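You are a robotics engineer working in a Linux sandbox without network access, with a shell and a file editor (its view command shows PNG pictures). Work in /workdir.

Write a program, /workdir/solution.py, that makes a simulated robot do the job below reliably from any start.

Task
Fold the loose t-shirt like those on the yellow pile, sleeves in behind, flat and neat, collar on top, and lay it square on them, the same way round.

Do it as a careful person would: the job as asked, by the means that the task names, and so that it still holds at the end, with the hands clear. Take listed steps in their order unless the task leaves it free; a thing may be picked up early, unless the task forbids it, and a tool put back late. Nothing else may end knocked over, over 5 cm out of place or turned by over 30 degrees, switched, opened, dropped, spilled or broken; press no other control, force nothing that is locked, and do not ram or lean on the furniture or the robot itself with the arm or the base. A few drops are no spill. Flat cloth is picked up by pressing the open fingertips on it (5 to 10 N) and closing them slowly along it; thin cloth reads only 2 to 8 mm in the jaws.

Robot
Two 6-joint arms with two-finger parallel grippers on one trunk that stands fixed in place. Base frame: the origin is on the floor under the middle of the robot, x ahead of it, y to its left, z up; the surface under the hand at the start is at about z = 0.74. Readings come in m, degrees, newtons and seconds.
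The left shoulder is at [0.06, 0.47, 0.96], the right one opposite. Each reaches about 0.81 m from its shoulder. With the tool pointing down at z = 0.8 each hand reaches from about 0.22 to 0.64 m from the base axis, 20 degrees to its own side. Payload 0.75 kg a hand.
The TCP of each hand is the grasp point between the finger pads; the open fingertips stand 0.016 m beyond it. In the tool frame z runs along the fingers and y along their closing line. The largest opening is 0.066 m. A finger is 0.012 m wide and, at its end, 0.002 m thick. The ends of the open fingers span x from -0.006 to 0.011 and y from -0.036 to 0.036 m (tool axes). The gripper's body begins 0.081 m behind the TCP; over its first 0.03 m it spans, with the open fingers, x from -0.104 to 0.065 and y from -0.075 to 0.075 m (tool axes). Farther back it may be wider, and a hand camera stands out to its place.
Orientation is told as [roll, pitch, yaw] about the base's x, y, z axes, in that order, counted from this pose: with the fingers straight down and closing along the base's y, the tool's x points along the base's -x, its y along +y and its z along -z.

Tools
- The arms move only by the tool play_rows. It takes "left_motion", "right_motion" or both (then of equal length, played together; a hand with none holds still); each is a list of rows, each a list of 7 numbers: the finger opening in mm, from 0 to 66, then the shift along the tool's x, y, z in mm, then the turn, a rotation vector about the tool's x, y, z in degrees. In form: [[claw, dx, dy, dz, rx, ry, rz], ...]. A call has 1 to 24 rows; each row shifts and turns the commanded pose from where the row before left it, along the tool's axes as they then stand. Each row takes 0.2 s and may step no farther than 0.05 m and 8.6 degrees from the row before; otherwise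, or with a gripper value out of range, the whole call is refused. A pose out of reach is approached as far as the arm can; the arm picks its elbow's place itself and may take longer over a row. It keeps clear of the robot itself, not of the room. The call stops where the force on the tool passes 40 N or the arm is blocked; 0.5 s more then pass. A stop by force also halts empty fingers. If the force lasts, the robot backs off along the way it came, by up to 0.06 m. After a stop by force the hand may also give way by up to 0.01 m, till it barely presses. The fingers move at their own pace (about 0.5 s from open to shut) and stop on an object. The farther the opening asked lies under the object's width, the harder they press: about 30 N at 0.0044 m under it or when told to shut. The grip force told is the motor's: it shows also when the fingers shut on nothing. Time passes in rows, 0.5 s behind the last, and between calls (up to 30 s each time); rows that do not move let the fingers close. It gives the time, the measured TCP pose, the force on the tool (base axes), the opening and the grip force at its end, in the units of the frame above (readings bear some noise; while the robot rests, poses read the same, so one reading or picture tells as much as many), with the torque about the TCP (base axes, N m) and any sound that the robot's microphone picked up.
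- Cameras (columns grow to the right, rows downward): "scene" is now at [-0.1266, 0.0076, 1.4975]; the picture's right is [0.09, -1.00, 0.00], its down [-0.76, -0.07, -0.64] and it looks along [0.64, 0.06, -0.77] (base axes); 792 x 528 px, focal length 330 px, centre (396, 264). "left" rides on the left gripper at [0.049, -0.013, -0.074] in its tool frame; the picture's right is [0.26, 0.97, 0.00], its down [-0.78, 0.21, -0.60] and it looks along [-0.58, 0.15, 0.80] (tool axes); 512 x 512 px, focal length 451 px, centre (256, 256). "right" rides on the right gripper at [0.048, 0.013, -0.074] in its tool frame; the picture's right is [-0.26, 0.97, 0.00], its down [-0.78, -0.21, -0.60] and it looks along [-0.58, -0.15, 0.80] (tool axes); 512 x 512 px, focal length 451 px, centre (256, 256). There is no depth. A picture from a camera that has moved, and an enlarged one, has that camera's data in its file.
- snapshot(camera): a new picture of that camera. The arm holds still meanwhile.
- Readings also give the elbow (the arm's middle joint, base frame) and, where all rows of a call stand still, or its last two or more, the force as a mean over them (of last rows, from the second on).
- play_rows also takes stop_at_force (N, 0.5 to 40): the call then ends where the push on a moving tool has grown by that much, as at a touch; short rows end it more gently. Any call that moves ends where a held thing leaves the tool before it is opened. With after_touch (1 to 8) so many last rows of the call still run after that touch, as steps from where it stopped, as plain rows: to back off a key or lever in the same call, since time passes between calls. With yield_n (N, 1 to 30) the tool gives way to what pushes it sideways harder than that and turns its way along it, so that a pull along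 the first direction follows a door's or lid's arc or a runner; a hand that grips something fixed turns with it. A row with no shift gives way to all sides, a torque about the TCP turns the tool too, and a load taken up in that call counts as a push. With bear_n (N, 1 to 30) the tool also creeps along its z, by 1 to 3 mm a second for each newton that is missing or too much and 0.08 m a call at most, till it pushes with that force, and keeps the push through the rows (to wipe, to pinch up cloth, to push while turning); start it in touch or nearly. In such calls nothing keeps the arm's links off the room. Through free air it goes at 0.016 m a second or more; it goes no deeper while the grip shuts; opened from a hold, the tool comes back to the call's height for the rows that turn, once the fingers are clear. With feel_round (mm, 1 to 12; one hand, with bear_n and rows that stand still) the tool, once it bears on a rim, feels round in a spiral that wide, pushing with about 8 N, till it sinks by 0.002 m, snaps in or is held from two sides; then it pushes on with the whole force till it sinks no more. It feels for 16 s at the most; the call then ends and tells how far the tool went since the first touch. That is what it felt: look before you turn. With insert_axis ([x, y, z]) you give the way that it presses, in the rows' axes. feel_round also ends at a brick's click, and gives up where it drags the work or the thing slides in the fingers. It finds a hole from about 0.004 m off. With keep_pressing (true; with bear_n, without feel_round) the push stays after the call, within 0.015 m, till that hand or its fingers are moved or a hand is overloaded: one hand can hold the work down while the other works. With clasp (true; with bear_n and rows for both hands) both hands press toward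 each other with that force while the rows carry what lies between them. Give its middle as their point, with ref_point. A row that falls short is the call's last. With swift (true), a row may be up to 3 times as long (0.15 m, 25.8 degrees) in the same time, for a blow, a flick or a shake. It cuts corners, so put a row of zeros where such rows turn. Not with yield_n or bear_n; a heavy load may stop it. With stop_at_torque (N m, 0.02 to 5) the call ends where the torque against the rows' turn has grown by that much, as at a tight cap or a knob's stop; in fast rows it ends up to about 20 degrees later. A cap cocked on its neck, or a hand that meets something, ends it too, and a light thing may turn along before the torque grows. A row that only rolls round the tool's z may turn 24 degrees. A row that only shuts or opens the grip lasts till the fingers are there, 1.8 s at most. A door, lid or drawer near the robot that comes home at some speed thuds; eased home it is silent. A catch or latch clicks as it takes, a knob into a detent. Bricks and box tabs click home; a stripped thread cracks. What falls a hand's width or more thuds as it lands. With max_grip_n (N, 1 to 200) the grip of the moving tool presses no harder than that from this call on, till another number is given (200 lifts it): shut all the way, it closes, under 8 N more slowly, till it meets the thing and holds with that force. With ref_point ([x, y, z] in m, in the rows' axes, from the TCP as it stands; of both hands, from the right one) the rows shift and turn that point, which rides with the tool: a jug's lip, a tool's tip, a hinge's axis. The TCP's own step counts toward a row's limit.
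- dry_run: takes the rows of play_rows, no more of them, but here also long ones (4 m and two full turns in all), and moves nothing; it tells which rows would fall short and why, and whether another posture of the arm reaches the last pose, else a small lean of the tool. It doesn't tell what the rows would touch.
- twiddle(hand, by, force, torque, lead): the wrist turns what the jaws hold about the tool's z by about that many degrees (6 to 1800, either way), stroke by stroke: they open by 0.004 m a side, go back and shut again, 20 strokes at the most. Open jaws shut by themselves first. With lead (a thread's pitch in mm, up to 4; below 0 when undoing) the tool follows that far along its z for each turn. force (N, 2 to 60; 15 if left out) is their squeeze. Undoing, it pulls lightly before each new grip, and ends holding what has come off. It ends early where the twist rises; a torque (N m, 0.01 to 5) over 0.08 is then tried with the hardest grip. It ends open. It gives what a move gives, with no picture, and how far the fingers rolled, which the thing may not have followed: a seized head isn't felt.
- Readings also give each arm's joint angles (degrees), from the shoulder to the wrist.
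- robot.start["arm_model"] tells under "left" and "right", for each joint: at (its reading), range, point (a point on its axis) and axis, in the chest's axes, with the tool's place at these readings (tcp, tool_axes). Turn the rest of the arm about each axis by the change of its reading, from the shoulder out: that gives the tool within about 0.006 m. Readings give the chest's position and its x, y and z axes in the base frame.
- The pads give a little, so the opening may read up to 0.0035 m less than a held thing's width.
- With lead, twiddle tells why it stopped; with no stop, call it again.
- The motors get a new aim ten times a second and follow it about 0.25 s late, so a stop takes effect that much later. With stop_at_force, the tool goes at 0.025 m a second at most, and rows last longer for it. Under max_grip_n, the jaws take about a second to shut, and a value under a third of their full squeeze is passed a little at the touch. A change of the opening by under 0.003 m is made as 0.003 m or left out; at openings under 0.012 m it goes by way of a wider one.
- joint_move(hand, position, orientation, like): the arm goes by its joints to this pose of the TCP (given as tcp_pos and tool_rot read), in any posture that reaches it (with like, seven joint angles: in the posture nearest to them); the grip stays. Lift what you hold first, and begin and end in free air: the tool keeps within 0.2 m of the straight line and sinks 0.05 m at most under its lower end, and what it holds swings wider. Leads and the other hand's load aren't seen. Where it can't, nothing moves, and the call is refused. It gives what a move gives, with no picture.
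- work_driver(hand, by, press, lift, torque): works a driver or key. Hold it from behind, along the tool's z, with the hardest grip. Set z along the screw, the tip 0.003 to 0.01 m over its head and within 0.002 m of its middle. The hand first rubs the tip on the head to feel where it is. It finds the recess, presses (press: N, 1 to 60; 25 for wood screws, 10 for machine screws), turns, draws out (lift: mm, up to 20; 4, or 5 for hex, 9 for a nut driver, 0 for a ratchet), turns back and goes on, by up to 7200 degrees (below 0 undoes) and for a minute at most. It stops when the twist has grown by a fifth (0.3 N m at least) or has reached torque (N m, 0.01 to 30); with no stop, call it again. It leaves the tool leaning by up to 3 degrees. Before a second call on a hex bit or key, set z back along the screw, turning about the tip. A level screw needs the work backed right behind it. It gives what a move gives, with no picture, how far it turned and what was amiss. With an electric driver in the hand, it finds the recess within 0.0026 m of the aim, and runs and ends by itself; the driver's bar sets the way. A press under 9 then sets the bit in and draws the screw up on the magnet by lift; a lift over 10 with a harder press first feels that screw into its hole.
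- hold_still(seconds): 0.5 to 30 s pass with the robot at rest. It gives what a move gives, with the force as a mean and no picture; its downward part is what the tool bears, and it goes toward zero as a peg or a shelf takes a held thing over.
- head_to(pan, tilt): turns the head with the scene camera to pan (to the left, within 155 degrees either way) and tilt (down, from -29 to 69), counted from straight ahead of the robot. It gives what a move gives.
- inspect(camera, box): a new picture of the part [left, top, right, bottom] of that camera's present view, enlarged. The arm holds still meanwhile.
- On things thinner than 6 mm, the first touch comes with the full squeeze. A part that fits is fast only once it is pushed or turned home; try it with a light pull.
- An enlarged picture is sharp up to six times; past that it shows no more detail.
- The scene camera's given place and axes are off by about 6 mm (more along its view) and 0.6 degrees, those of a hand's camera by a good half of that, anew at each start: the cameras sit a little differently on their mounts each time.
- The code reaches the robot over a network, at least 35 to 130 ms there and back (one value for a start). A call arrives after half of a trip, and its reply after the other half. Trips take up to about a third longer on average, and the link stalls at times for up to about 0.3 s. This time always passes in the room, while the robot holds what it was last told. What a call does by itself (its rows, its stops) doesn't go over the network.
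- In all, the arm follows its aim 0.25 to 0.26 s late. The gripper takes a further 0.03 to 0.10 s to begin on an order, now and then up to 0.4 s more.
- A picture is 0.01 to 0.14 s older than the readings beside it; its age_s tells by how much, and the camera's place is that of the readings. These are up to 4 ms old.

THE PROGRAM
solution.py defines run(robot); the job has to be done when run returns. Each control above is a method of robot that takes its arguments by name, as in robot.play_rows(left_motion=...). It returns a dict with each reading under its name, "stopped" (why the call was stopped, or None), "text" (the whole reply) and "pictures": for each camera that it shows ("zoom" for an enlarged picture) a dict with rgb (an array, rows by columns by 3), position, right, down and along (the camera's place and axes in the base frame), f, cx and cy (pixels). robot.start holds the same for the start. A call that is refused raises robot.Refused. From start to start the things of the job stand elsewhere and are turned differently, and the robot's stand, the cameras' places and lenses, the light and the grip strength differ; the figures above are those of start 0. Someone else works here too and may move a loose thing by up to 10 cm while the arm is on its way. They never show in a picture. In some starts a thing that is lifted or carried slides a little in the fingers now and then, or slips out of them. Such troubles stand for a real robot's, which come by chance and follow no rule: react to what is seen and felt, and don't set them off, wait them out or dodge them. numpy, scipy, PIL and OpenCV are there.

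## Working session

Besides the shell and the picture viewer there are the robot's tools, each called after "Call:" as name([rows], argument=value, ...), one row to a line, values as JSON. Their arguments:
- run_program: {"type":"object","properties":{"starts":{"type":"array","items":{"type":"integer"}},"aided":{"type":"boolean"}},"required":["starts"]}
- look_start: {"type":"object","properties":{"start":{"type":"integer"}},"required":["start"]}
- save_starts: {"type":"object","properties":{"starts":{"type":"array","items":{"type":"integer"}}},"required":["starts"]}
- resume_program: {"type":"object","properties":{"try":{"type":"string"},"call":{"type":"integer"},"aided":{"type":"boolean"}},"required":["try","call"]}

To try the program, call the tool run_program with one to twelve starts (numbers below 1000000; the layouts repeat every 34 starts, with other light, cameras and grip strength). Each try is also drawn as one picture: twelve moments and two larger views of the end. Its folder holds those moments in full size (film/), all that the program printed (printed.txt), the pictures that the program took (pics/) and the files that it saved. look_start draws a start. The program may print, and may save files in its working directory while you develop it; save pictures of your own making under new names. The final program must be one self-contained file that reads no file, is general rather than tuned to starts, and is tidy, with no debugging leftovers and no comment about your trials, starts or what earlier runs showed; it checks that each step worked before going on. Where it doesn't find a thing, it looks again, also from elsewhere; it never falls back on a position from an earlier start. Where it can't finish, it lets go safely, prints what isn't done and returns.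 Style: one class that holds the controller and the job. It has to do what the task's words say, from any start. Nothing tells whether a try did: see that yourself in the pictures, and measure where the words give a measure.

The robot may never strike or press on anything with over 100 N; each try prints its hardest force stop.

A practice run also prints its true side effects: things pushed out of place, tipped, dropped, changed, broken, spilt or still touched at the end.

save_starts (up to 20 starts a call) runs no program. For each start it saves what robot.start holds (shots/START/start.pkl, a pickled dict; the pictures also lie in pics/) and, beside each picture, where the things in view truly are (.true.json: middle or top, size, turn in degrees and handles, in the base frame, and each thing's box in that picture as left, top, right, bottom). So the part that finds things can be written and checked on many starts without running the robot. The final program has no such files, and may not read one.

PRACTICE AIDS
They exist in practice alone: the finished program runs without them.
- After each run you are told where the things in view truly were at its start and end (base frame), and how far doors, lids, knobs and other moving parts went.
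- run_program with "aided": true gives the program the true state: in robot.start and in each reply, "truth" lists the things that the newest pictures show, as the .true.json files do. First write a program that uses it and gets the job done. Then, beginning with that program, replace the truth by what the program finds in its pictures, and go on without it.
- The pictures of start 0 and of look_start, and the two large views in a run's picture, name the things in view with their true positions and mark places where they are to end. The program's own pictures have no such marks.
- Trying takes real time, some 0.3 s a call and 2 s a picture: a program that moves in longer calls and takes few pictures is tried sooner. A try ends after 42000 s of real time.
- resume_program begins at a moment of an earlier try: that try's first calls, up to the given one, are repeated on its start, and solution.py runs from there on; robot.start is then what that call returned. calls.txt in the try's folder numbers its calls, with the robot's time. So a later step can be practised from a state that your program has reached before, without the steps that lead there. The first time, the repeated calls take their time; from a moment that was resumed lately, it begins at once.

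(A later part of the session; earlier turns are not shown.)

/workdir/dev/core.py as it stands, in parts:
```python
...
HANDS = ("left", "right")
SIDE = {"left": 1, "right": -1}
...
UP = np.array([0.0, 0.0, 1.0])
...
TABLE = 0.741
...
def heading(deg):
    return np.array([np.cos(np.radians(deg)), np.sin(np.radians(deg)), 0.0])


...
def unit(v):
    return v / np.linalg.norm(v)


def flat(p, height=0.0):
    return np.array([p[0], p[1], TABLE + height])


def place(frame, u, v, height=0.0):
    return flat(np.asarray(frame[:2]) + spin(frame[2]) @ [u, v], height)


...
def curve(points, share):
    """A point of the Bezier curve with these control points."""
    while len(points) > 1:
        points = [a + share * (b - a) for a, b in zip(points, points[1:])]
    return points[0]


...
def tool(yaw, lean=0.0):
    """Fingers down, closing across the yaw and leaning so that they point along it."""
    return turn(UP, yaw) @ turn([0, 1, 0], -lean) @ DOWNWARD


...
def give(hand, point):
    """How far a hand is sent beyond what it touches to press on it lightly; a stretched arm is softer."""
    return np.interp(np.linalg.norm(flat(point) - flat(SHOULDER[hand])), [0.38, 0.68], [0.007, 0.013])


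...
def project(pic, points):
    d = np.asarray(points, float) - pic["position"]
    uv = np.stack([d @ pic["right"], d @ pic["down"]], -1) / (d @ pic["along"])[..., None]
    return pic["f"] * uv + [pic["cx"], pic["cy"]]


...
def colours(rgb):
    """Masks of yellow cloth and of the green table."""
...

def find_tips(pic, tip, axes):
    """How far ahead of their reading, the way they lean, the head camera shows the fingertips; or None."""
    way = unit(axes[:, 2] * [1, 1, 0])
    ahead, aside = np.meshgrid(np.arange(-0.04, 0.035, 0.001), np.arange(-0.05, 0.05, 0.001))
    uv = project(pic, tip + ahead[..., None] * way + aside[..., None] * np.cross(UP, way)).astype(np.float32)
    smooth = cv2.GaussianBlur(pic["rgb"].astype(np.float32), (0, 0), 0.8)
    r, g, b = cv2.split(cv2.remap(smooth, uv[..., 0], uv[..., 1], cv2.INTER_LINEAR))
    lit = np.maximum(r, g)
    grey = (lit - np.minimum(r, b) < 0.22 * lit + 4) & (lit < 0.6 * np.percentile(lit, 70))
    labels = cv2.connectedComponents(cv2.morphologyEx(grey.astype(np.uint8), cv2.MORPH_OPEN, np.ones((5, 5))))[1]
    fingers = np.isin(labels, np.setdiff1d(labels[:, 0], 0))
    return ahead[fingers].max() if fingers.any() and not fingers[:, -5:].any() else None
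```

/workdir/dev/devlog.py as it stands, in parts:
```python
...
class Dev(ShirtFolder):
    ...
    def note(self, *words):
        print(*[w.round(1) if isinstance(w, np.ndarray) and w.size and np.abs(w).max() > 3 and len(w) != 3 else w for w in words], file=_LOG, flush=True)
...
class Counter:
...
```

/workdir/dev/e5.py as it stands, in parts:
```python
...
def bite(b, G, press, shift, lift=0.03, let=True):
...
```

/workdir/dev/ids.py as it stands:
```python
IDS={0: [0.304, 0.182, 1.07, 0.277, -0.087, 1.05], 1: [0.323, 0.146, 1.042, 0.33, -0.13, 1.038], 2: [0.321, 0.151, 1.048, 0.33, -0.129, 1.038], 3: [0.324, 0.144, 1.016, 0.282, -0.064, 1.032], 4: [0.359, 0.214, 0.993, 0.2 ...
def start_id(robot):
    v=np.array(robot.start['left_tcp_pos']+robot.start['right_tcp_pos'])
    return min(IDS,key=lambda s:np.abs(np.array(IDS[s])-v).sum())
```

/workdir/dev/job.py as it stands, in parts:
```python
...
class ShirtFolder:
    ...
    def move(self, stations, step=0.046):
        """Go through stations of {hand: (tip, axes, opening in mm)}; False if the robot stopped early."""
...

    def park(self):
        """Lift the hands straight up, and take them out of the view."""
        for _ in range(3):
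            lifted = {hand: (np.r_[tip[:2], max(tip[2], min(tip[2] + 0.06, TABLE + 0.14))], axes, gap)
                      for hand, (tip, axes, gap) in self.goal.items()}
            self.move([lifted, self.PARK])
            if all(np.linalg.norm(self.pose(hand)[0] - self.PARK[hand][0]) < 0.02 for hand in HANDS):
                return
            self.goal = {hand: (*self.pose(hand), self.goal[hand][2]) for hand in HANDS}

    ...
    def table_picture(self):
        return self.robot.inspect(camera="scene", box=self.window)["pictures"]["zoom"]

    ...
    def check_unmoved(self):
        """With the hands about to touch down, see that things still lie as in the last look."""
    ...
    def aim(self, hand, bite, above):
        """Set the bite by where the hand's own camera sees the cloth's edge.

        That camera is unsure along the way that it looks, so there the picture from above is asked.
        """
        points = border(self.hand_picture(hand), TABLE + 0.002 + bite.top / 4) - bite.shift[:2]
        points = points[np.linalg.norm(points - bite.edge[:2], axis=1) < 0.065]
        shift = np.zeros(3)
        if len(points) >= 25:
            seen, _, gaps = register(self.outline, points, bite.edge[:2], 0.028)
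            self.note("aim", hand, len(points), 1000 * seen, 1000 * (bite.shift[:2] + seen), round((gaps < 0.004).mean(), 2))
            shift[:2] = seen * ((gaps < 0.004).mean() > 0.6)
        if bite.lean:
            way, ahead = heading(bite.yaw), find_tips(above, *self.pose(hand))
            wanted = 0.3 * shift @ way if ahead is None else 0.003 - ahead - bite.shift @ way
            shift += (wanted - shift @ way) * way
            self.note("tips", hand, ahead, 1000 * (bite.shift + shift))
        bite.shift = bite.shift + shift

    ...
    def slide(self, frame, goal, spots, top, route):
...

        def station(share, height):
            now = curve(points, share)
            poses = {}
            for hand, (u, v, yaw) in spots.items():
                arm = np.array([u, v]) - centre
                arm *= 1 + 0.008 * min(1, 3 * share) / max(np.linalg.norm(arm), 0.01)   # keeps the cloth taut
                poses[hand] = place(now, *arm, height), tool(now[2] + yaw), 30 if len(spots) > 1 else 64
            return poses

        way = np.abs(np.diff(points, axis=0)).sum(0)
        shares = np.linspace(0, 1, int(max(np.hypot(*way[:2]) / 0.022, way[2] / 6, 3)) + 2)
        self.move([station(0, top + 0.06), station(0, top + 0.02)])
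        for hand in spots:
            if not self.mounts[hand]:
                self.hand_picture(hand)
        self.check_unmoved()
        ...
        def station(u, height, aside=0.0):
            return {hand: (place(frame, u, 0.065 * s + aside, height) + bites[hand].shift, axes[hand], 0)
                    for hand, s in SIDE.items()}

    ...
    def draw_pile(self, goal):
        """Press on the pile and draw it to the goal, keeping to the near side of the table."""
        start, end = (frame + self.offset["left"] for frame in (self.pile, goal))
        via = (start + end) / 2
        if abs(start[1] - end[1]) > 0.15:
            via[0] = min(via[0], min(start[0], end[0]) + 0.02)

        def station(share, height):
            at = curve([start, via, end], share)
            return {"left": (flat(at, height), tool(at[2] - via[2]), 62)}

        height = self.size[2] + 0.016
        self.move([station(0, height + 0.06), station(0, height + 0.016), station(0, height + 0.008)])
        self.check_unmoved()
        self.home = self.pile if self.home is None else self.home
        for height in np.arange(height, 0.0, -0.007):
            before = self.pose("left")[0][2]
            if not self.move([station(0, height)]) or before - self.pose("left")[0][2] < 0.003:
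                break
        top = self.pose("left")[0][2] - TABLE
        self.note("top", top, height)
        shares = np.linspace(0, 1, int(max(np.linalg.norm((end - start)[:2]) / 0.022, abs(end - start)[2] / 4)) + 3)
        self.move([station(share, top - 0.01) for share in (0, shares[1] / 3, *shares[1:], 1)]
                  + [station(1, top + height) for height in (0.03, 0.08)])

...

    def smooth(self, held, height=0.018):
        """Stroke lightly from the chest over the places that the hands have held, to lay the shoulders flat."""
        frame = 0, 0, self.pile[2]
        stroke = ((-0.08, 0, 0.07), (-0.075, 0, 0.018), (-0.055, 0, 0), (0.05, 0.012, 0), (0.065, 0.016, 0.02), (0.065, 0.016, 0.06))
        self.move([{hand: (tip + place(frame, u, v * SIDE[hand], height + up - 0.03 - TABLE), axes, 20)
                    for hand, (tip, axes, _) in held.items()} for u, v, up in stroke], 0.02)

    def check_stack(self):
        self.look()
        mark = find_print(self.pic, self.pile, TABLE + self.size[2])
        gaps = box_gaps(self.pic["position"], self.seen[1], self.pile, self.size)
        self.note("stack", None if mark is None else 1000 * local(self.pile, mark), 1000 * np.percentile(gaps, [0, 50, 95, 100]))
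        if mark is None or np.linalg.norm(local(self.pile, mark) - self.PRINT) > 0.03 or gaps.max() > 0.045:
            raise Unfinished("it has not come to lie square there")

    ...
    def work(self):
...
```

View /workdir/view/a.png

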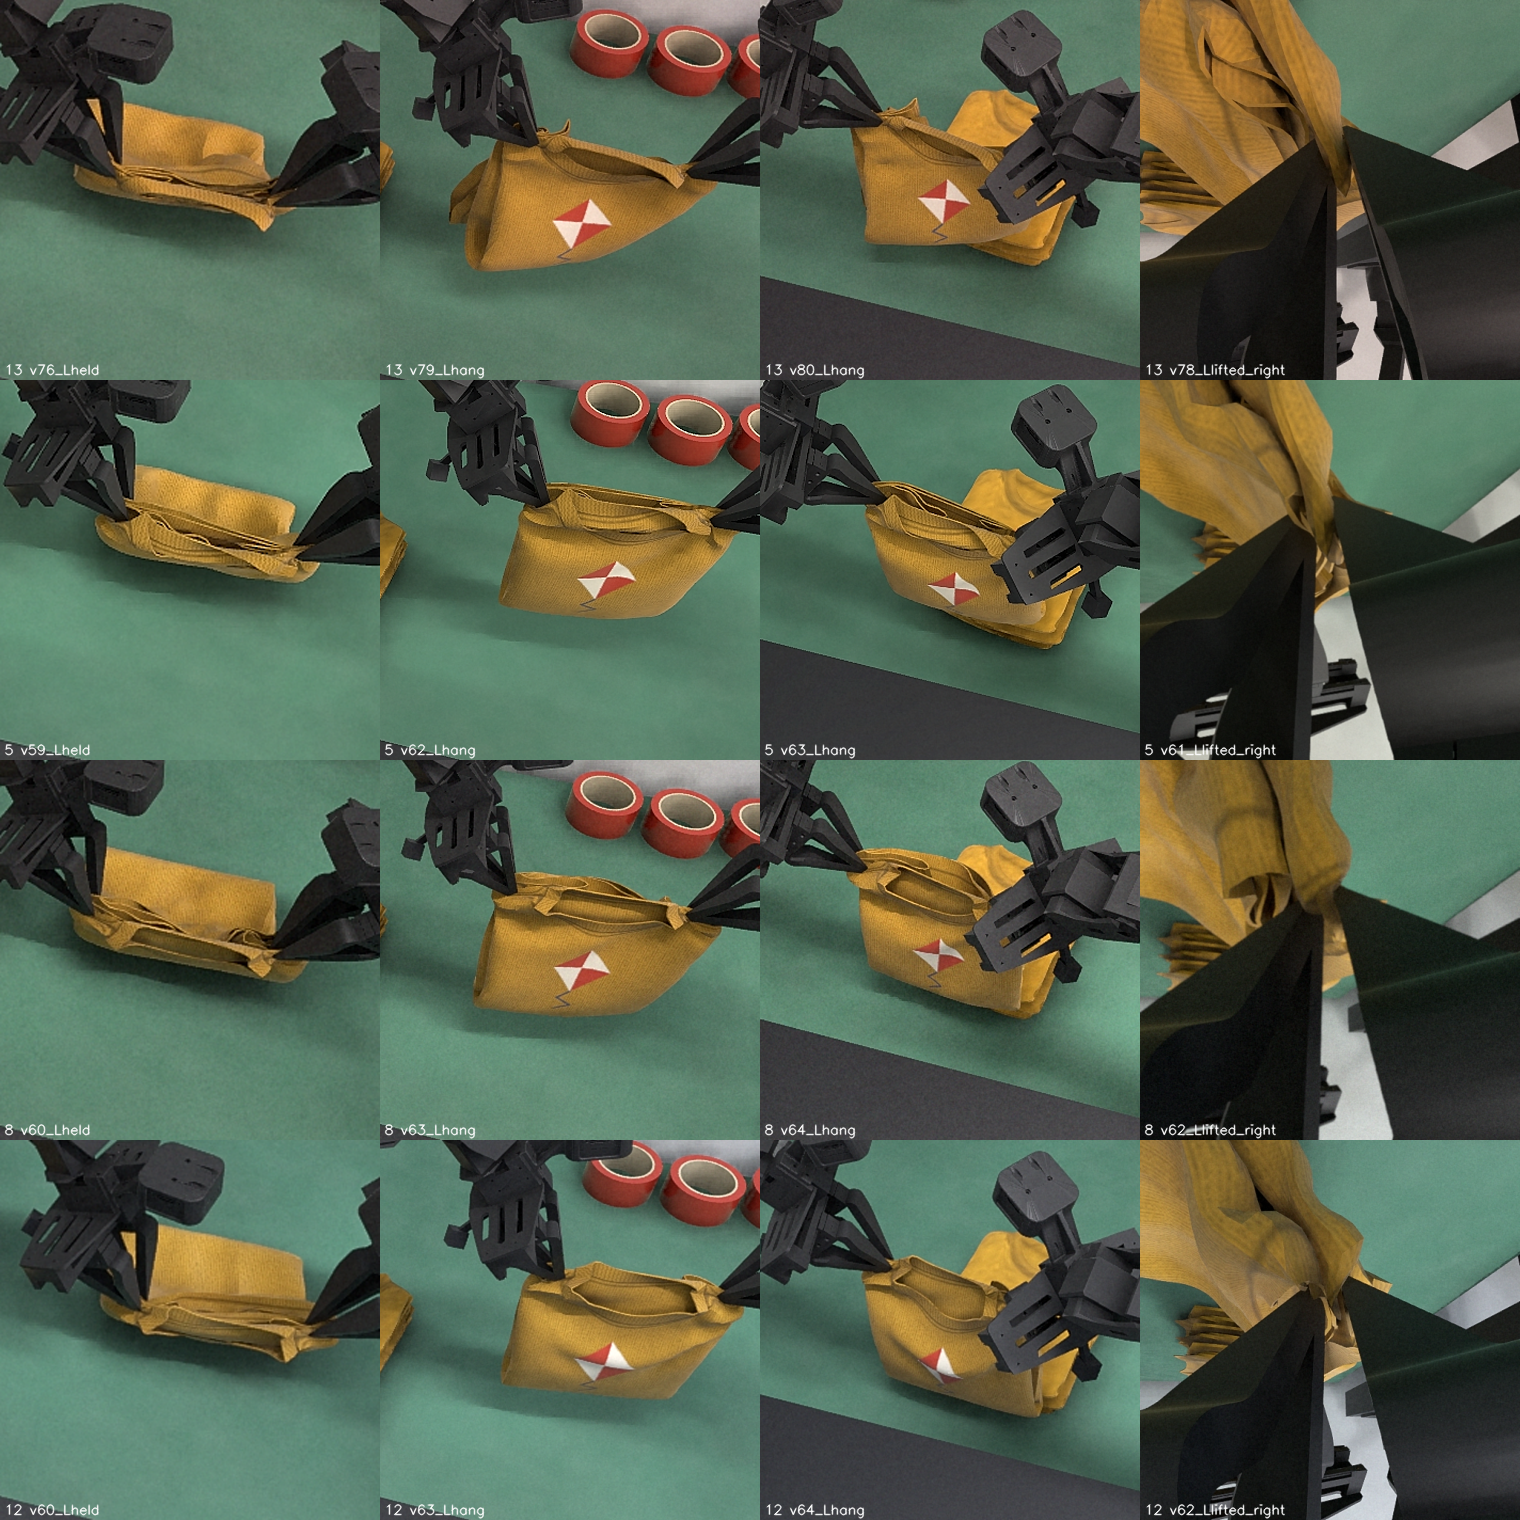

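```bash
cd /workdir/dev; cp core.py core16.py; cp job.py job17.py; python3 - <<'E'
s=open('core.py').read()
a=s.index('def find_tips(')
s=s[:a]+'''def find_tip(pic, tip, axes):
    """How far ahead of its reading, the way it leans, the head camera shows the near fingertip; or None."""
    way = unit(axes[:, 2] * [1, 1, 0])
    ahead, back = np.meshgrid(np.arange(-0.04, 0.035, 0.001), np.arange(-0.005, 0.06, 0.001) * np.sign(way[1]))
    uv = project(pic, tip + ahead[..., None] * way + back[..., None] * np.cross(UP, way)).astype(np.float32)
    smooth = cv2.GaussianBlur(pic["rgb"].astype(np.float32), (0, 0), 0.8) + 4
    masks = colours(pic["rgb"][::4, ::4])
    if not all(mask.any() for mask in masks):
        return None
    cloth, table = (np.median(smooth[::4, ::4][mask], 0) for mask in masks)
    r, g, b = cv2.split(cv2.remap(smooth, uv[..., 0], uv[..., 1], cv2.INTER_LINEAR))
    grey = (g / r < (table[1] / table[0]) ** 0.6) & (r / b < (cloth[0] / cloth[2]) ** 0.4) & (r < 0.5 * cloth[0])
    labels = cv2.connectedComponents(cv2.morphologyEx(grey.astype(np.uint8), cv2.MORPH_OPEN, np.ones((5, 5))))[1]
    finger = np.isin(labels, np.setdiff1d(labels[:, 0], 0))
    return ahead[finger].max() if finger.any() and not finger[:, -5:].any() else None
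'''
open('core.py','w').write(s)
s=open('job.py').read()
def rep(a,b):
    global s
    assert s.count(a)==1,a
    s=s.replace(a,b)
rep('''            way, ahead = heading(bite.yaw), find_tips(above, *self.pose(hand))
            wanted = 0.3 * shift @ way if ahead is None else 0.003 - ahead - bite.shift @ way
            shift += (wanted - shift @ way) * way
''','''            way, ahead = heading(bite.yaw), find_tip(above, *self.pose(hand)) or 0.0
            shift += (0.002 - ahead - (bite.shift + shift) @ way) * way
''')
rep('''    def park(self):
''','''    def feel(self, hands):
        """Lower the hands, which are on their way down, until they rest on something. Returns its heights."""
        sinking = hands
        for _ in range(12):
            before = {hand: self.pose(hand)[0][2] for hand in sinking}
            free = self.move([{hand: (self.goal[hand][0] - 0.007 * UP, *self.goal[hand][1:]) for hand in sinking}])
            sinking = [hand for hand in sinking if free and before[hand] - self.pose(hand)[0][2] > 0.003]
            if not sinking:
                break
        return {hand: self.pose(hand)[0][2] - TABLE for hand in hands}

    def park(self):
''')
rep('''        def station(share, height):
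            at = curve([start, via, end], share)
            return {"left": (flat(at, height), tool(at[2] - via[2]), 62)}

        height = self.size[2] + 0.016
        self.move([station(0, height + 0.06), station(0, height + 0.016), station(0, height + 0.008)])
        self.check_unmoved()
        self.home = self.pile if self.home is None else self.home
        for height in np.arange(height, 0.0, -0.007):
            before = self.pose("left")[0][2]
            if not self.move([station(0, height)]) or before - self.pose("left")[0][2] < 0.003:
                break
        top = self.pose("left")[0][2] - TABLE
        self.note("top", top, height)
''','''        def station(share, height, press=0.0):
            at = curve([start, via, end], share)
            return {"left": (flat(at, height - press * give("left", at)), tool(at[2] - via[2]), 62)}

        self.move([station(0, self.size[2] + up) for up in (0.076, 0.032, 0.023)])
        self.check_unmoved()
        self.home = self.pile if self.home is None else self.home
        top = self.feel(["left"])["left"]
        self.note("top", top)
''')
rep('''station(share, top - 0.01) for share''','''station(share, top, 1.15) for share''')
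a=s.index('    def smooth('); b=s.index('    def check_stack')
s=s[:a]+'''    def smooth(self, held, rise=0.006):
        """Stroke each shoulder flat over the place where it was held, while the other hand holds the chest down."""
        def pose(hand, u, v, height):
            tip, axes, _ = held[hand]
            return place((*tip[:2], self.pile[2]), u, v * SIDE[hand], height), axes, 24

        self.move([{hand: pose(hand, -0.107, -0.025, self.size[2] + up) for hand in HANDS} for up in (0.06, 0.02, 0.008)])
        top = self.feel(HANDS)
        self.note("felt", 1000 * np.array(list(top.values())))
        self.move([{hand: pose(hand, -0.107, -0.025, top[hand] + 0.06) for hand in HANDS}])
        for hand, other in permutations(HANDS):
            press = -give(other, held[other][0])
            steps = ((0, 0.06, 0.06), (0, 0.035, 0.006), (0, 0.02, press), (0.08, rise, press), (1, rise, press),
                     (1.1, 0.03, press), (1.1, 0.06, 0.06))
            self.move([{hand: pose(hand, 0.097 * share - 0.037, 0.046 * share - 0.021, top[hand] + up),
                        other: pose(other, -0.107, -0.068, top[other] + hold)} for share, up, hold in steps], 0.02)

'''+s[b:]
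open('job.py','w').write(s)
E
cat > e17.py <<'E'
class Dev2(Dev):
    def view(self):
        self.stage='S'; self.park(); self.table_picture('look')
    def free_stroke(self, held, rise):
        def pose(hand, u, v, height):
            tip, axes, _ = held[hand]
            return place((*tip[:2], self.pile[2]), u, v * SIDE[hand], height), axes, 20
        self.move([{hand: pose(hand, -0.107, -0.025, self.size[2] + up) for hand in HANDS} for up in (0.06, 0.02, 0.008)])
        top = self.feel(HANDS)
        self.note("felt", 1000 * np.array(list(top.values())))
        stroke = ((-0.107, -0.025, 0.05), (-0.08, -0.005, 0.05), (-0.075, -0.005, 0.018), (-0.055, -0.005, 0), (0.05, 0.012, 0), (0.065, 0.016, 0.02), (0.065, 0.016, 0.06))
        self.move([{hand: pose(hand, u, v, top[hand] + rise + up) for hand in HANDS} for u, v, up in stroke], 0.02)
    def smooth(self, held):
        self.view()
        for kind, h in self.PLAN:
            self.note('STROKE', kind, h)
            self.move([{hand: (tip + 0.09 * UP, axes, 24) for hand, (tip, axes, _) in held.items()}])
            if kind == 'pin': super().smooth(held, h)
            else: self.free_stroke(held, h)
            self.view()
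def run(robot):
    sid = start_id(robot); job = Dev2(Counter(robot))
    k = [0,3,4,5,6,8,9,10,11,13,15,16].index(sid)
    job.PLAN = [[('pin', 0.008), ('pin', 0.002)], [('free', 0.014), ('pin', 0.006)], [('pin', 0.003), ('pin', -0.002)]][k % 3]
    job.note('start', sid, job.PLAN)
    try: job.work()
    except Exception: job.note(traceback.format_exc())
E
cat core.py job.py devlog.py ids.py e17.py > ../solution.py; cat fake3.py | head -70; cat t43.py; python3 fake3.py 3 0 2>&1 | uniq | grep -v "table\|platform 5\|platform 6\|push" | tail -30; grep -n -A3 "STROKE\|felt\|Trace" log.txt | cut -c1-200 | head -50
```

```text
"""Kinematic check with a drawn world."""
import sys, os, pickle, numpy as np, cv2
from fake import Fake
from ik import ik
os.makedirs('/tmp/fk',exist_ok=True); os.chdir('/tmp/fk')
BODY=np.array([[0,y,z] for y in(-.075,-.04,0,.04,.075) for z in(-.081,-.11)]+[[x,y,z] for x in(-.104,-.06,.065) for y in(-.02,.02) for z in(-.081,-.11)]+[[0,0,z] for z in (0.016,-0.03,-.15,-.2)])
class F2(Fake):
    def play_rows(s,left_motion=None,right_motion=None,**k):
        n=len(left_motion or right_motion); assert n<=24; t=s.t; best=1; plat=1; lean=0
        for i in range(n):
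            r=super().play_rows(left_motion and left_motion[i:i+1],right_motion and right_motion[i:i+1],**k); s.n-=1
            B={h:BODY@s.R[h].T+s.p[h] for h in s.p}
            best=min(best,np.linalg.norm(B['left'][:,None]-B['right'][None],axis=2).min())
            for h in s.p:
                q=ik(h,s.p[h],s.R[h])
                if max(abs(q[5]),abs(q[3]))>168 and q[4]>15: print('  joint',s.n,h,s.p[h].round(2),q.round())
            lean=max(lean,*[np.degrees(np.arccos(min(1,-s.R[h][2,2]))) for h in s.R])
            for h in B:
                low=B[h][B[h][:,2]<0.87]
                if len(low): plat=min(plat,low[:,0].min())
        if lean>55: print('  lean',s.n,round(lean),s.p)
        s.t=t+0.2*n+0.7; s.n+=1; r['time']=s.t
        for h in B:
            uv=local(W_['pile'],B[h]); k=(abs(uv[:,0])<.105)&(abs(uv[:,1])<.088)&(B[h][:,2]<.741+W_['h']+.008); k[-4:-2]=False
            if k.any(): print('  pile',s.n,h,s.p[h])
        if best<0.06: print('  close',s.n,round(best,3),s.p)
        if plat<0.19: print('  platform',s.n,round(plat,3),s.p)
        return r
    def inspect(s,camera,box): return s.rep({'zoom':s.draw()})
CAM=pickle.load(open('/workdir/runs/009_start2/v01_start.pkl','rb'))['pic']
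for sid in sys.argv[1:]:
    g={}; exec(compile(open('/workdir/solution.py').read(),'solution','exec'),g)
    J=g['ShirtFolder']; place=g['place']; project=g['project']; local=g['local']; spin=g['spin']; rng=np.random.default_rng(int(sid))
    half=[(0,0),(0,.166),(.263,.166),(.254,.205),(.346,.254),(.404,.155),(.45,.052),(.434,0)]
    K=np.array(half+[(u,-v) for u,v in half[::-1]]); K=np.vstack([np.linspace(a,b,20) for a,b in zip(K,K[1:])])
    W=dict(F=np.array([.2485,.028,5.]),K=K,n=0,pile=np.array(eval(os.environ.get('HOME_POSE','[0.5,0.45,22.]'))),h=.063)
    W_=W
    def draw():
        im=np.zeros((528,792,3),np.uint8); im[:]=(70,130,100)
        if W['n']<4 and not (W['n']==3 and f.st['left_finger_gap']<.01 and f.p['left'][2]>.8): cv2.fillPoly(im,[(16*project(CAM,[place(W['F'],*p,.003) for p in W['K']+[-.09*(W['n']==2 and f.st['left_finger_gap']<.01 and f.p['left'][2]>.77 and f.p['left'][1]<.2),0]])).astype(np.int32)],(200,150,40),shift=4)
        P=project(CAM,[place(W['pile'],u*.094,v*.085,z) for u in(-1,1) for v in(-1,1) for z in(0,W['h'])])
        cv2.fillPoly(im,[cv2.convexHull((16*P).astype(np.int32))],(200,150,40),shift=4)
        return dict(CAM,rgb=im)
    slide,release=J.slide,J.release
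    def slide2(s,frame,goal,*a):
        slide(s,frame,goal,*a); uv=local(frame,W['F']); e=rng.normal(size=3)*[.006,.01,3]
        W['F']=np.r_[place(goal+e,*uv)[:2],W['F'][2]+goal[2]+e[2]-frame[2]]
    def release2(s,*a):
        release(s,*a); W['n']+=1; K=W['K']=W['K'].copy()
        if W['n']==1: K[:,1]=np.minimum(K[:,1],.094)
        if W['n']==2: K[:,1]=np.maximum(K[:,1],-.094)
        if W['n']==3: K[:,0]=np.maximum(K[:,0],.22)-.09
        if W['n']==4: W['h']=.085
    dp,pp=J.draw_pile,J.push_pile
    def dp2(s,goal): dp(s,goal); W['pile']=goal+rng.normal(size=3)*[.004,.004,2]; print('  drawn',W['pile'])
    def pp2(s,hand,*a):
        r=pp(s,hand,*a); W['pile']=r+rng.normal(size=3)*[.005,.005,2]; print('  push',hand,np.round(a[:2],2),W['pile']); return r
    J.draw_pile,J.push_pile=dp2,pp2
    J.slide,J.release=slide2,release2; J.aim=lambda *a,**k:None
    f=F2(int(sid)); f.draw=draw; g['run'](f); print(sid,'time',round(f.t,1),'calls',f.n,W['pile'])
    log=open('log.txt').read() if 'Dev' in g else ''
    if 'Traceback' in log: print(log[log.index('Traceback'):])
    print(*[l for l in log.split('\n') if 'SETBACK' in l])
"""shirt in the frame of the pile's top shirt after each stroke"""
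from lib import *; from core import *
np.set_printoptions(precision=0,suppress=True,linewidth=250)
run=sys.argv[1]
def frames(T): return {round((p['centre'][2]-.75)/.021):np.r_[p['centre'][:2],(p['yaw']+45)%90-45] for p in T if p['name']=='folded t-shirt'}
for s in starts(run):
    print('--',open(f'/workdir/runs/{run}_start{s}/log.txt').readline().strip()); fs=files(run,s); P=None
    for f in fs:
        if name(f) in('Llook','Lhang','Slook','Llast'):
            T=load(f)['truth']; F=frames(T)
            if 2 in F: P=F[2]
            if name(f)!='Slook': continue
            t=[t for t in T if 'loose' in t['name']][0]; C=1000*local(P,np.array(t['corners'])); C=C[np.argsort(np.arctan2(C[:,1],C[:,0]))]
            print('  ',*C,'neck',1000*local(P,np.array(t['neck'])),round(1000*(t['neck'][2]-.802)),'top',round(1000*(t['top_z']-.802)))
  drawn [  0.399   0.182 -14.11 ]
  close 155 0.053 {'left': array([0.546, 0.277, 0.827]), 'right': array([0.35 , 0.176, 0.827])}
  close 156 0.047 {'left': array([0.351, 0.225, 0.776]), 'right': array([0.498, 0.039, 0.805])}
Not done: the shirt is not folded and on its pile, as it has not come to lie square there.
3 time 250.2 calls 179 [ 0.511  0.453 23.32 ]

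  drawn [  0.397   0.175 -12.633]
  close 144 0.054 {'left': array([0.541, 0.275, 0.827]), 'right': array([0.348, 0.168, 0.827])}
  close 145 0.048 {'left': array([0.348, 0.217, 0.776]), 'right': array([0.5  , 0.035, 0.805])}
  close 164 0.054 {'left': array([0.541, 0.275, 0.827]), 'right': array([0.348, 0.168, 0.827])}
  close 165 0.048 {'left': array([0.348, 0.217, 0.776]), 'right': array([0.5  , 0.035, 0.805])}
Not done: the shirt is not folded and on its pile, as it has not come to lie square there.
0 time 266.0 calls 188 [ 0.508  0.451 23.832]
grep: log.txt: No such file or directory
```

Call:
run_program(starts=[0,3,4,5,6,8,9,10,11,13,15,16], aided=true)

```text
start 0: the program ran to its end; ended at 329 s after 186 calls; force stops 0; side effects: none; picture: runs/018_start0/film.png
truly, at the start (base frame, m): loose t-shirt middle [0.479, 0.049, 0.742], its own corners (two of the hem, then the upper outer ends) [[0.263, -0.138, 0.742], [0.234, 0.194, 0.742], [0.572, 0.31, 0.743], [0.616, -0.193, 0.743]], the middle of its top edge [0.681, 0.066, 0.742], 100% lying open; folded t-shirt middle [0.484, 0.467, 0.792], turned -77.0 degrees; folded t-shirt middle [0.49, 0.464, 0.771], turned -76.0 degrees
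truly, at the end (base frame, m): loose t-shirt middle [0.473, 0.466, 0.813], its own corners (two of the hem, then the upper outer ends) [[0.557, 0.517, 0.811], [0.566, 0.456, 0.813], [0.488, 0.515, 0.815], [0.522, 0.425, 0.813]], the middle of its top edge [0.577, 0.487, 0.811], 27% lying open; folded t-shirt middle [0.487, 0.467, 0.792], turned -77.0 degrees; watch strap box middle [0.328, -0.442, 0.748], turned -86.0 degrees; folded t-shirt middle [0.493, 0.466, 0.771], turned -76.0 degrees; earphone box middle [0.428, -0.442, 0.748], turned -95.0 degrees; folded t-shirt middle [0.496, 0.471, 0.75], turned -76.0 degrees; kraft mailer left inner wall middle [0.343, -0.587, 0.741], turned to 0.0 degrees (shut 90.0, open 0.0); kraft mailer left wall top middle [0.343, -0.618, 0.741], turned to 0.0 degrees (shut 90.0, open 0.0)
truly, parts that move: kraft mailer left inner wall turns from 90 (shut) to 0 (open) degrees: 0 at the start, 0 to 0 on the way, 0 at the end; kraft mailer left wall top turns from 90 (shut) to 0 (open) degrees: 0 at the start, 0 to 0 on the way, 0 at the end; kraft mailer left outer wall turns from 90 (shut) to 0 (open) degrees: -0 at the start, -0 to -0 on the way, -0 at the end

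start 3: the program ran to its end; ended at 296 s after 186 calls; force stops 0; side effects: none; picture: runs/018_start3/film.png
truly, at the start (base frame, m): loose t-shirt middle [0.479, 0.049, 0.742], its own corners (two of the hem, then the upper outer ends) [[0.263, -0.138, 0.742], [0.234, 0.194, 0.742], [0.572, 0.31, 0.743], [0.616, -0.193, 0.743]], the middle of its top edge [0.681, 0.066, 0.742], 100% lying open; folded t-shirt middle [0.472, 0.479, 0.792], turned -103.0 degrees; folded t-shirt middle [0.473, 0.466, 0.771], turned -102.0 degrees
truly, at the end (base frame, m): loose t-shirt middle [0.46, 0.482, 0.814], its own corners (two of the hem, then the upper outer ends) [[0.556, 0.482, 0.819], [0.545, 0.435, 0.814], [0.501, 0.523, 0.816], [0.477, 0.427, 0.811]], the middle of its top edge [0.558, 0.453, 0.81], 26% lying open; folded t-shirt middle [0.475, 0.481, 0.792], turned -103.0 degrees; watch strap box middle [0.328, -0.442, 0.748], turned -86.0 degrees; folded t-shirt middle [0.476, 0.469, 0.771], turned -102.0 degrees; earphone box middle [0.428, -0.442, 0.748], turned -95.0 degrees; folded t-shirt middle [0.481, 0.473, 0.75], turned -104.0 degrees; kraft mailer left inner wall middle [0.343, -0.587, 0.741], turned to 0.0 degrees (shut 90.0, open 0.0); kraft mailer left wall top middle [0.343, -0.618, 0.741], turned to 0.0 degrees (shut 90.0, open 0.0)
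truly, parts that move: kraft mailer left inner wall turns from 90 (shut) to 0 (open) degrees: 0 at the start, 0 to 0 on the way, 0 at the end; kraft mailer left wall top turns from 90 (shut) to 0 (open) degrees: 0 at the start, 0 to 0 on the way, 0 at the end; kraft mailer left outer wall turns from 90 (shut) to 0 (open) degrees: -0 at the start, -0 to -0 on the way, -0 at the end

start 4: the program ran to its end; ended at 317 s after 196 calls; force stops 1, the hardest at 40 N; side effects: none; picture: runs/018_start4/film.png
truly, at the start (base frame, m): loose t-shirt middle [0.479, 0.049, 0.742], its own corners (two of the hem, then the upper outer ends) [[0.263, -0.138, 0.742], [0.234, 0.194, 0.742], [0.572, 0.31, 0.743], [0.616, -0.193, 0.743]], the middle of its top edge [0.681, 0.066, 0.742], 100% lying open; folded t-shirt middle [0.431, 0.459, 0.792], turned -110.0 degrees; folded t-shirt middle [0.431, 0.45, 0.771], turned -108.0 degrees; folded t-shirt middle [0.438, 0.456, 0.75], turned -111.0 degrees
truly, at the end (base frame, m): loose t-shirt middle [0.43, 0.461, 0.813], its own corners (two of the hem, then the upper outer ends) [[0.533, 0.473, 0.811], [0.519, 0.395, 0.811], [0.446, 0.491, 0.814], [0.44, 0.406, 0.812]], the middle of its top edge [0.531, 0.436, 0.81], 28% lying open; folded t-shirt middle [0.444, 0.46, 0.792], turned -102.0 degrees; folded t-shirt middle [0.445, 0.446, 0.771], turned -101.0 degrees; watch strap box middle [0.328, -0.442, 0.748], turned -86.0 degrees; folded t-shirt middle [0.449, 0.449, 0.75], turned -103.0 degrees; earphone box middle [0.428, -0.442, 0.748], turned -95.0 degrees; kraft mailer left inner wall middle [0.343, -0.587, 0.741], turned to 0.0 degrees (shut 90.0, open 0.0); kraft mailer left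 wall top middle [0.343, -0.618, 0.741], turned to 0.0 degrees (shut 90.0, open 0.0)
truly, parts that move: kraft mailer left inner wall turns from 90 (shut) to 0 (open) degrees: 0 at the start, 0 to 0 on the way, 0 at the end; kraft mailer left wall top turns from 90 (shut) to 0 (open) degrees: 0 at the start, 0 to 0 on the way, 0 at the end; kraft mailer left outer wall turns from 90 (shut) to 0 (open) degrees: -0 at the start, -0 to -0 on the way, -0 at the end

start 5: the program ran to its end; ended at 281 s after 189 calls; force stops 0; side effects: none; picture: runs/018_start5/film.png
truly, at the start (base frame, m): loose t-shirt middle [0.479, 0.049, 0.742], its own corners (two of the hem, then the upper outer ends) [[0.263, -0.138, 0.742], [0.234, 0.194, 0.742], [0.572, 0.31, 0.743], [0.616, -0.193, 0.743]], the middle of its top edge [0.681, 0.066, 0.742], 100% lying open; watch strap box middle [0.328, -0.442, 0.748], turned -86.0 degrees; folded t-shirt middle [0.441, 0.445, 0.792], turned -90.0 degrees; earphone box middle [0.428, -0.442, 0.748], turned -95.0 degrees; folded t-shirt middle [0.448, 0.439, 0.771], turned -89.0 degrees
truly, at the end (base frame, m): loose t-shirt middle [0.42, 0.457, 0.813], its own corners (two of the hem, then the upper outer ends) [[0.521, 0.473, 0.817], [0.531, 0.413, 0.817], [0.429, 0.49, 0.817], [0.444, 0.41, 0.811]], the middle of its top edge [0.511, 0.448, 0.811], 28% lying open; folded t-shirt middle [0.441, 0.451, 0.792], turned -90.0 degrees; folded t-shirt middle [0.447, 0.446, 0.771], turned -88.0 degrees; watch strap box middle [0.328, -0.442, 0.748], turned -86.0 degrees; folded t-shirt middle [0.451, 0.446, 0.75], turned -90.0 degrees; earphone box middle [0.428, -0.442, 0.748], turned -95.0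 degrees; kraft mailer left inner wall middle [0.343, -0.587, 0.741], turned to 0.0 degrees (shut 90.0, open 0.0)
truly, parts that move: kraft mailer left inner wall turns from 90 (shut) to 0 (open) degrees: 0 at the start, 0 to 0 on the way, 0 at the end; kraft mailer left wall top turns from 90 (shut) to 0 (open) degrees: 0 at the start, 0 to 0 on the way, 0 at the end; kraft mailer left outer wall turns from 90 (shut) to 0 (open) degrees: -0 at the start, -0 to -0 on the way, -0 at the end

start 6: the program ran to its end; ended at 301 s after 185 calls; force stops 0; side effects: none; picture: runs/018_start6/film.png
truly, at the start (base frame, m): loose t-shirt middle [0.479, 0.049, 0.742], its own corners (two of the hem, then the upper outer ends) [[0.263, -0.138, 0.742], [0.234, 0.194, 0.742], [0.572, 0.31, 0.743], [0.616, -0.193, 0.743]], the middle of its top edge [0.681, 0.066, 0.742], 100% lying open; folded t-shirt middle [0.506, 0.451, 0.792], turned -89.0 degrees; folded t-shirt middle [0.513, 0.446, 0.771], turned -88.0 degrees; folded t-shirt middle [0.516, 0.45, 0.75], turned -90.0 degrees; watch strap box middle [0.328, -0.442, 0.748], turned -86.0 degrees; earphone box middle [0.428, -0.442, 0.748], turned -95.0 degrees
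truly, at the end (base frame, m): loose t-shirt middle [0.495, 0.453, 0.813], its own corners (two of the hem, then the upper outer ends) [[0.595, 0.484, 0.81], [0.582, 0.427, 0.811], [0.527, 0.504, 0.816], [0.53, 0.413, 0.811]], the middle of its top edge [0.601, 0.449, 0.807], 26% lying open; watch strap box middle [0.328, -0.442, 0.748], turned -86.0 degrees; folded t-shirt middle [0.508, 0.456, 0.792], turned -88.0 degrees; earphone box middle [0.428, -0.442, 0.748], turned -95.0 degrees; folded t-shirt middle [0.514, 0.453, 0.771], turned -87.0 degrees; folded t-shirt middle [0.518, 0.457, 0.75], turned -88.0 degrees; kraft mailer left inner wall middle [0.343, -0.587, 0.741], turned to 0.0 degrees (shut 90.0, open 0.0); kraft mailer left wall top middle [0.343, -0.618, 0.741], turned to 0.0 degrees (shut 90.0, open 0.0)
truly, parts that move: kraft mailer left inner wall turns from 90 (shut) to 0 (open) degrees: 0 at the start, 0 to 0 on the way, 0 at the end; kraft mailer left wall top turns from 90 (shut) to 0 (open) degrees: 0 at the start, 0 to 0 on the way, 0 at the end; kraft mailer left outer wall turns from 90 (shut) to 0 (open) degrees: -0 at the start, -0 to -0 on the way, -0 at the end

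start 8: the program ran to its end; ended at 301 s after 190 calls; force stops 0; side effects: none; picture: runs/018_start8/film.png
truly, at the start (base frame, m): loose t-shirt middle [0.479, 0.049, 0.742], its own corners (two of the hem, then the upper outer ends) [[0.263, -0.137, 0.742], [0.234, 0.194, 0.742], [0.572, 0.31, 0.743], [0.616, -0.193, 0.743]], the middle of its top edge [0.681, 0.066, 0.742], 100% lying open; folded t-shirt middle [0.478, 0.449, 0.792], turned -75.0 degrees; folded t-shirt middle [0.484, 0.445, 0.771], turned -74.0 degrees; folded t-shirt middle [0.488, 0.455, 0.75], turned -77.0 degrees; earphone box middle [0.428, -0.442, 0.748], turned -95.0 degrees; watch strap box middle [0.328, -0.442, 0.748], turned -86.0 degrees
truly, at the end (base frame, m): loose t-shirt middle [0.464, 0.44, 0.813], its own corners (two of the hem, then the upper outer ends) [[0.547, 0.489, 0.812], [0.562, 0.423, 0.815], [0.46, 0.468, 0.814], [0.516, 0.414, 0.811]], the middle of its top edge [0.561, 0.458, 0.807], 27% lying open; folded t-shirt middle [0.48, 0.441, 0.792], turned -76.0 degrees; watch strap box middle [0.328, -0.442, 0.748], turned -86.0 degrees; folded t-shirt middle [0.485, 0.438, 0.771], turned -75.0 degrees; earphone box middle [0.428, -0.442, 0.748], turned -95.0 degrees; folded t-shirt middle [0.489, 0.445, 0.75], turned -77.0 degrees; kraft mailer left inner wall middle [0.343, -0.587, 0.741], turned to 0.0 degrees (shut 90.0, open 0.0)
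truly, parts that move: kraft mailer left inner wall turns from 90 (shut) to 0 (open) degrees: 0 at the start, 0 to 0 on the way, 0 at the end; kraft mailer left wall top turns from 90 (shut) to 0 (open) degrees: 0 at the start, 0 to 0 on the way, 0 at the end; kraft mailer left outer wall turns from 90 (shut) to 0 (open) degrees: -0 at the start, -0 to -0 on the way, -0 at the end

start 9: the program ran to its end; ended at 268 s after 183 calls; force stops 0; side effects: none; picture: runs/018_start9/film.png
truly, at the start (base frame, m): loose t-shirt middle [0.479, 0.049, 0.742], its own corners (two of the hem, then the upper outer ends) [[0.263, -0.138, 0.742], [0.234, 0.194, 0.742], [0.572, 0.31, 0.743], [0.616, -0.193, 0.743]], the middle of its top edge [0.681, 0.066, 0.742], 100% lying open; folded t-shirt middle [0.433, 0.446, 0.792], turned -80.0 degrees; folded t-shirt middle [0.44, 0.445, 0.771], turned -79.0 degrees; folded t-shirt middle [0.444, 0.452, 0.75], turned -81.0 degrees
truly, at the end (base frame, m): loose t-shirt middle [0.413, 0.44, 0.814], its own corners (two of the hem, then the upper outer ends) [[0.492, 0.481, 0.811], [0.493, 0.439, 0.809], [0.432, 0.498, 0.816], [0.462, 0.406, 0.812]], the middle of its top edge [0.51, 0.47, 0.807], 25% lying open; folded t-shirt middle [0.438, 0.445, 0.792], turned -75.0 degrees; folded t-shirt middle [0.444, 0.443, 0.771], turned -74.0 degrees; watch strap box middle [0.328, -0.442, 0.748], turned -86.0 degrees; folded t-shirt middle [0.448, 0.448, 0.75], turned -74.0 degrees; earphone box middle [0.428, -0.442, 0.748], turned -95.0 degrees; kraft mailer left inner wall middle [0.343, -0.587, 0.741], turned to 0.0 degrees (shut 90.0, open 0.0); kraft mailer left wall top middle [0.343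, -0.618, 0.741], turned to 0.0 degrees (shut 90.0, open 0.0)
truly, parts that move: kraft mailer left inner wall turns from 90 (shut) to 0 (open) degrees: 0 at the start, 0 to 0 on the way, 0 at the end; kraft mailer left wall top turns from 90 (shut) to 0 (open) degrees: 0 at the start, 0 to 0 on the way, 0 at the end

start 10: the program ran to its end; ended at 288 s after 185 calls; force stops 1, the hardest at 40 N; side effects: none; picture: runs/018_start10/film.png
truly, at the start (base frame, m): loose t-shirt middle [0.479, 0.049, 0.742], its own corners (two of the hem, then the upper outer ends) [[0.263, -0.138, 0.742], [0.234, 0.194, 0.742], [0.572, 0.31, 0.743], [0.616, -0.193, 0.743]], the middle of its top edge [0.681, 0.066, 0.742], 100% lying open; folded t-shirt middle [0.405, 0.447, 0.792], turned -65.0 degrees; folded t-shirt middle [0.411, 0.438, 0.771], turned -64.0 degrees; folded t-shirt middle [0.413, 0.447, 0.75], turned -67.0 degrees; watch strap box middle [0.328, -0.442, 0.748], turned -86.0 degrees
truly, at the end (base frame, m): loose t-shirt middle [0.401, 0.441, 0.814], its own corners (two of the hem, then the upper outer ends) [[0.48, 0.5, 0.821], [0.487, 0.454, 0.817], [0.403, 0.501, 0.816], [0.454, 0.402, 0.812]], the middle of its top edge [0.495, 0.485, 0.815], 26% lying open; folded t-shirt middle [0.409, 0.447, 0.792], turned -66.0 degrees; folded t-shirt middle [0.414, 0.439, 0.771], turned -65.0 degrees; watch strap box middle [0.328, -0.442, 0.748], turned -86.0 degrees; folded t-shirt middle [0.415, 0.446, 0.75], turned -65.0 degrees; earphone box middle [0.428, -0.442, 0.748], turned -95.0 degrees; kraft mailer left inner wall middle [0.343, -0.587, 0.741], turned to 0.0 degrees (shut 90.0, open 0.0); kraft mailer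 left wall top middle [0.343, -0.618, 0.741], turned to 0.0 degrees (shut 90.0, open 0.0)
truly, parts that move: kraft mailer left inner wall turns from 90 (shut) to 0 (open) degrees: 0 at the start, 0 to 0 on the way, 0 at the end; kraft mailer left wall top turns from 90 (shut) to 0 (open) degrees: 0 at the start, 0 to 0 on the way, 0 at the end

start 11: the program ran to its end; ended at 314 s after 197 calls; force stops 0; side effects: none; picture: runs/018_start11/film.png
truly, at the start (base frame, m): loose t-shirt middle [0.479, 0.049, 0.742], its own corners (two of the hem, then the upper outer ends) [[0.263, -0.137, 0.742], [0.234, 0.194, 0.742], [0.572, 0.31, 0.743], [0.616, -0.193, 0.743]], the middle of its top edge [0.681, 0.066, 0.742], 100% lying open; watch strap box middle [0.328, -0.442, 0.748], turned -86.0 degrees; earphone box middle [0.428, -0.442, 0.748], turned -95.0 degrees
truly, at the end (base frame, m): loose t-shirt middle [0.434, 0.509, 0.817], its own corners (two of the hem, then the upper outer ends) [[0.538, 0.515, 0.814], [0.425, 0.507, 0.804], [0.451, 0.516, 0.831], [0.469, 0.52, 0.803]], the middle of its top edge [0.547, 0.494, 0.805], 26% lying open; folded t-shirt middle [0.48, 0.502, 0.792], turned -89.0 degrees; watch strap box middle [0.328, -0.442, 0.748], turned -86.0 degrees; folded t-shirt middle [0.486, 0.499, 0.771], turned -88.0 degrees; earphone box middle [0.428, -0.442, 0.748], turned -95.0 degrees; folded t-shirt middle [0.489, 0.503, 0.75], turned -88.0 degrees; kraft mailer left inner wall middle [0.343, -0.587, 0.741], turned to 0.0 degrees (shut 90.0, open 0.0); kraft mailer left wall top middle [0.343, -0.618, 0.741], turned to 0.0 degrees (shut 90.0, open 0.0)
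truly, parts that move: kraft mailer left inner wall turns from 90 (shut) to 0 (open) degrees: 0 at the start, 0 to 0 on the way, 0 at the end; kraft mailer left wall top turns from 90 (shut) to 0 (open) degrees: 0 at the start, 0 to 0 on the way, 0 at the end; kraft mailer left outer wall turns from 90 (shut) to 0 (open) degrees: -0 at the start, -0 to -0 on the way, -0 at the end

start 13: the program ran to its end; ended at 269 s after 184 calls; force stops 0; side effects: none; picture: runs/018_start13/film.png
truly, at the start (base frame, m): loose t-shirt middle [0.479, 0.049, 0.742], its own corners (two of the hem, then the upper outer ends) [[0.263, -0.138, 0.742], [0.234, 0.194, 0.742], [0.572, 0.31, 0.743], [0.616, -0.193, 0.743]], the middle of its top edge [0.681, 0.066, 0.742], 100% lying open; folded t-shirt middle [0.435, 0.473, 0.792], turned -89.0 degrees; folded t-shirt middle [0.441, 0.468, 0.771], turned -88.0 degrees; folded t-shirt middle [0.444, 0.472, 0.75], turned -91.0 degrees; watch strap box middle [0.328, -0.442, 0.748], turned -86.0 degrees; earphone box middle [0.428, -0.442, 0.748], turned -95.0 degrees
truly, at the end (base frame, m): loose t-shirt middle [0.424, 0.477, 0.813], its own corners (two of the hem, then the upper outer ends) [[0.519, 0.505, 0.823], [0.523, 0.433, 0.813], [0.444, 0.509, 0.821], [0.46, 0.444, 0.812]], the middle of its top edge [0.528, 0.476, 0.816], 27% lying open; folded t-shirt middle [0.437, 0.474, 0.792], turned -87.0 degrees; folded t-shirt middle [0.443, 0.471, 0.771], turned -86.0 degrees; watch strap box middle [0.328, -0.442, 0.748], turned -86.0 degrees; folded t-shirt middle [0.448, 0.473, 0.75], turned -88.0 degrees; earphone box middle [0.428, -0.442, 0.748], turned -95.0 degrees; kraft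 mailer left inner wall middle [0.343, -0.587, 0.741], turned to 0.0 degrees (shut 90.0, open 0.0); kraft mailer left wall top middle [0.343, -0.618, 0.741], turned to 0.0 degrees (shut 90.0, open 0.0)
truly, parts that move: kraft mailer left inner wall turns from 90 (shut) to 0 (open) degrees: 0 at the start, 0 to 0 on the way, 0 at the end; kraft mailer left wall top turns from 90 (shut) to 0 (open) degrees: 0 at the start, 0 to 0 on the way, 0 at the end

start 15: the program ran to its end; ended at 301 s after 194 calls; force stops 0; side effects: none; picture: runs/018_start15/film.png
truly, at the start (base frame, m): loose t-shirt middle [0.479, 0.049, 0.742], its own corners (two of the hem, then the upper outer ends) [[0.263, -0.137, 0.742], [0.234, 0.194, 0.742], [0.572, 0.31, 0.743], [0.616, -0.193, 0.743]], the middle of its top edge [0.681, 0.066, 0.742], 100% lying open; folded t-shirt middle [0.396, 0.439, 0.792], turned -75.0 degrees; folded t-shirt middle [0.402, 0.436, 0.771], turned -74.0 degrees; folded t-shirt middle [0.406, 0.445, 0.75], turned -76.0 degrees
truly, at the end (base frame, m): loose t-shirt middle [0.39, 0.436, 0.814], its own corners (two of the hem, then the upper outer ends) [[0.477, 0.469, 0.812], [0.486, 0.421, 0.811], [0.441, 0.415, 0.816], [0.45, 0.392, 0.812]], the middle of its top edge [0.494, 0.455, 0.808], 26% lying open; folded t-shirt middle [0.396, 0.445, 0.792], turned -74.0 degrees; folded t-shirt middle [0.402, 0.442, 0.771], turned -74.0 degrees; folded t-shirt middle [0.406, 0.449, 0.75], turned -76.0 degrees; watch strap box middle [0.328, -0.442, 0.748], turned -86.0 degrees; earphone box middle [0.428, -0.442, 0.748], turned -95.0 degrees; kraft mailer left inner wall middle [0.343, -0.587, 0.741], turned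 to 0.0 degrees (shut 90.0, open 0.0); kraft mailer left wall top middle [0.343, -0.618, 0.741], turned to 0.0 degrees (shut 90.0, open 0.0)
truly, parts that move: kraft mailer left inner wall turns from 90 (shut) to 0 (open) degrees: 0 at the start, 0 to 0 on the way, 0 at the end; kraft mailer left wall top turns from 90 (shut) to 0 (open) degrees: 0 at the start, 0 to 0 on the way, 0 at the end; kraft mailer left outer wall turns from 90 (shut) to 0 (open) degrees: -0 at the start, -0 to -0 on the way, -0 at the end

start 16: the program ran to its end; ended at 294 s after 189 calls; force stops 0; side effects: none; picture: runs/018_start16/film.png
truly, at the start (base frame, m): loose t-shirt middle [0.479, 0.049, 0.742], its own corners (two of the hem, then the upper outer ends) [[0.263, -0.138, 0.742], [0.234, 0.194, 0.742], [0.572, 0.31, 0.743], [0.616, -0.193, 0.743]], the middle of its top edge [0.681, 0.066, 0.742], 100% lying open; folded t-shirt middle [0.48, 0.451, 0.792], turned -77.0 degrees; folded t-shirt middle [0.487, 0.449, 0.771], turned -76.0 degrees; folded t-shirt middle [0.491, 0.457, 0.75], turned -78.0 degrees; watch strap box middle [0.328, -0.442, 0.748], turned -86.0 degrees; earphone box middle [0.428, -0.442, 0.748], turned -95.0 degrees
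truly, at the end (base frame, m): loose t-shirt middle [0.437, 0.437, 0.814], its own corners (two of the hem, then the upper outer ends) [[0.532, 0.483, 0.807], [0.413, 0.501, 0.804], [0.486, 0.35, 0.761], [0.437, 0.45, 0.803]], the middle of its top edge [0.551, 0.452, 0.804], 28% lying open; folded t-shirt middle [0.473, 0.454, 0.792], turned -65.0 degrees; watch strap box middle [0.328, -0.442, 0.748], turned -86.0 degrees; folded t-shirt middle [0.478, 0.446, 0.771], turned -64.0 degrees; earphone box middle [0.428, -0.442, 0.748], turned -95.0 degrees; folded t-shirt middle [0.482, 0.446, 0.75], turned -69.0 degrees; kraft mailer left inner wall middle [0.343, -0.587, 0.741], turned to 0.0 degrees (shut 90.0, open 0.0); kraft mailer left wall top middle [0.343, -0.618, 0.741], turned to 0.0 degrees (shut 90.0, open 0.0)
truly, parts that move: kraft mailer left inner wall turns from 90 (shut) to 0 (open) degrees: 0 at the start, 0 to 0 on the way, 0 at the end; kraft mailer left wall top turns from 90 (shut) to 0 (open) degrees: 0 at the start, 0 to 0 on the way, 0 at the end; kraft mailer left outer wall turns from 90 (shut) to 0 (open) degrees: -0 at the start, -0 to -0 on the way, -0 at the end
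```

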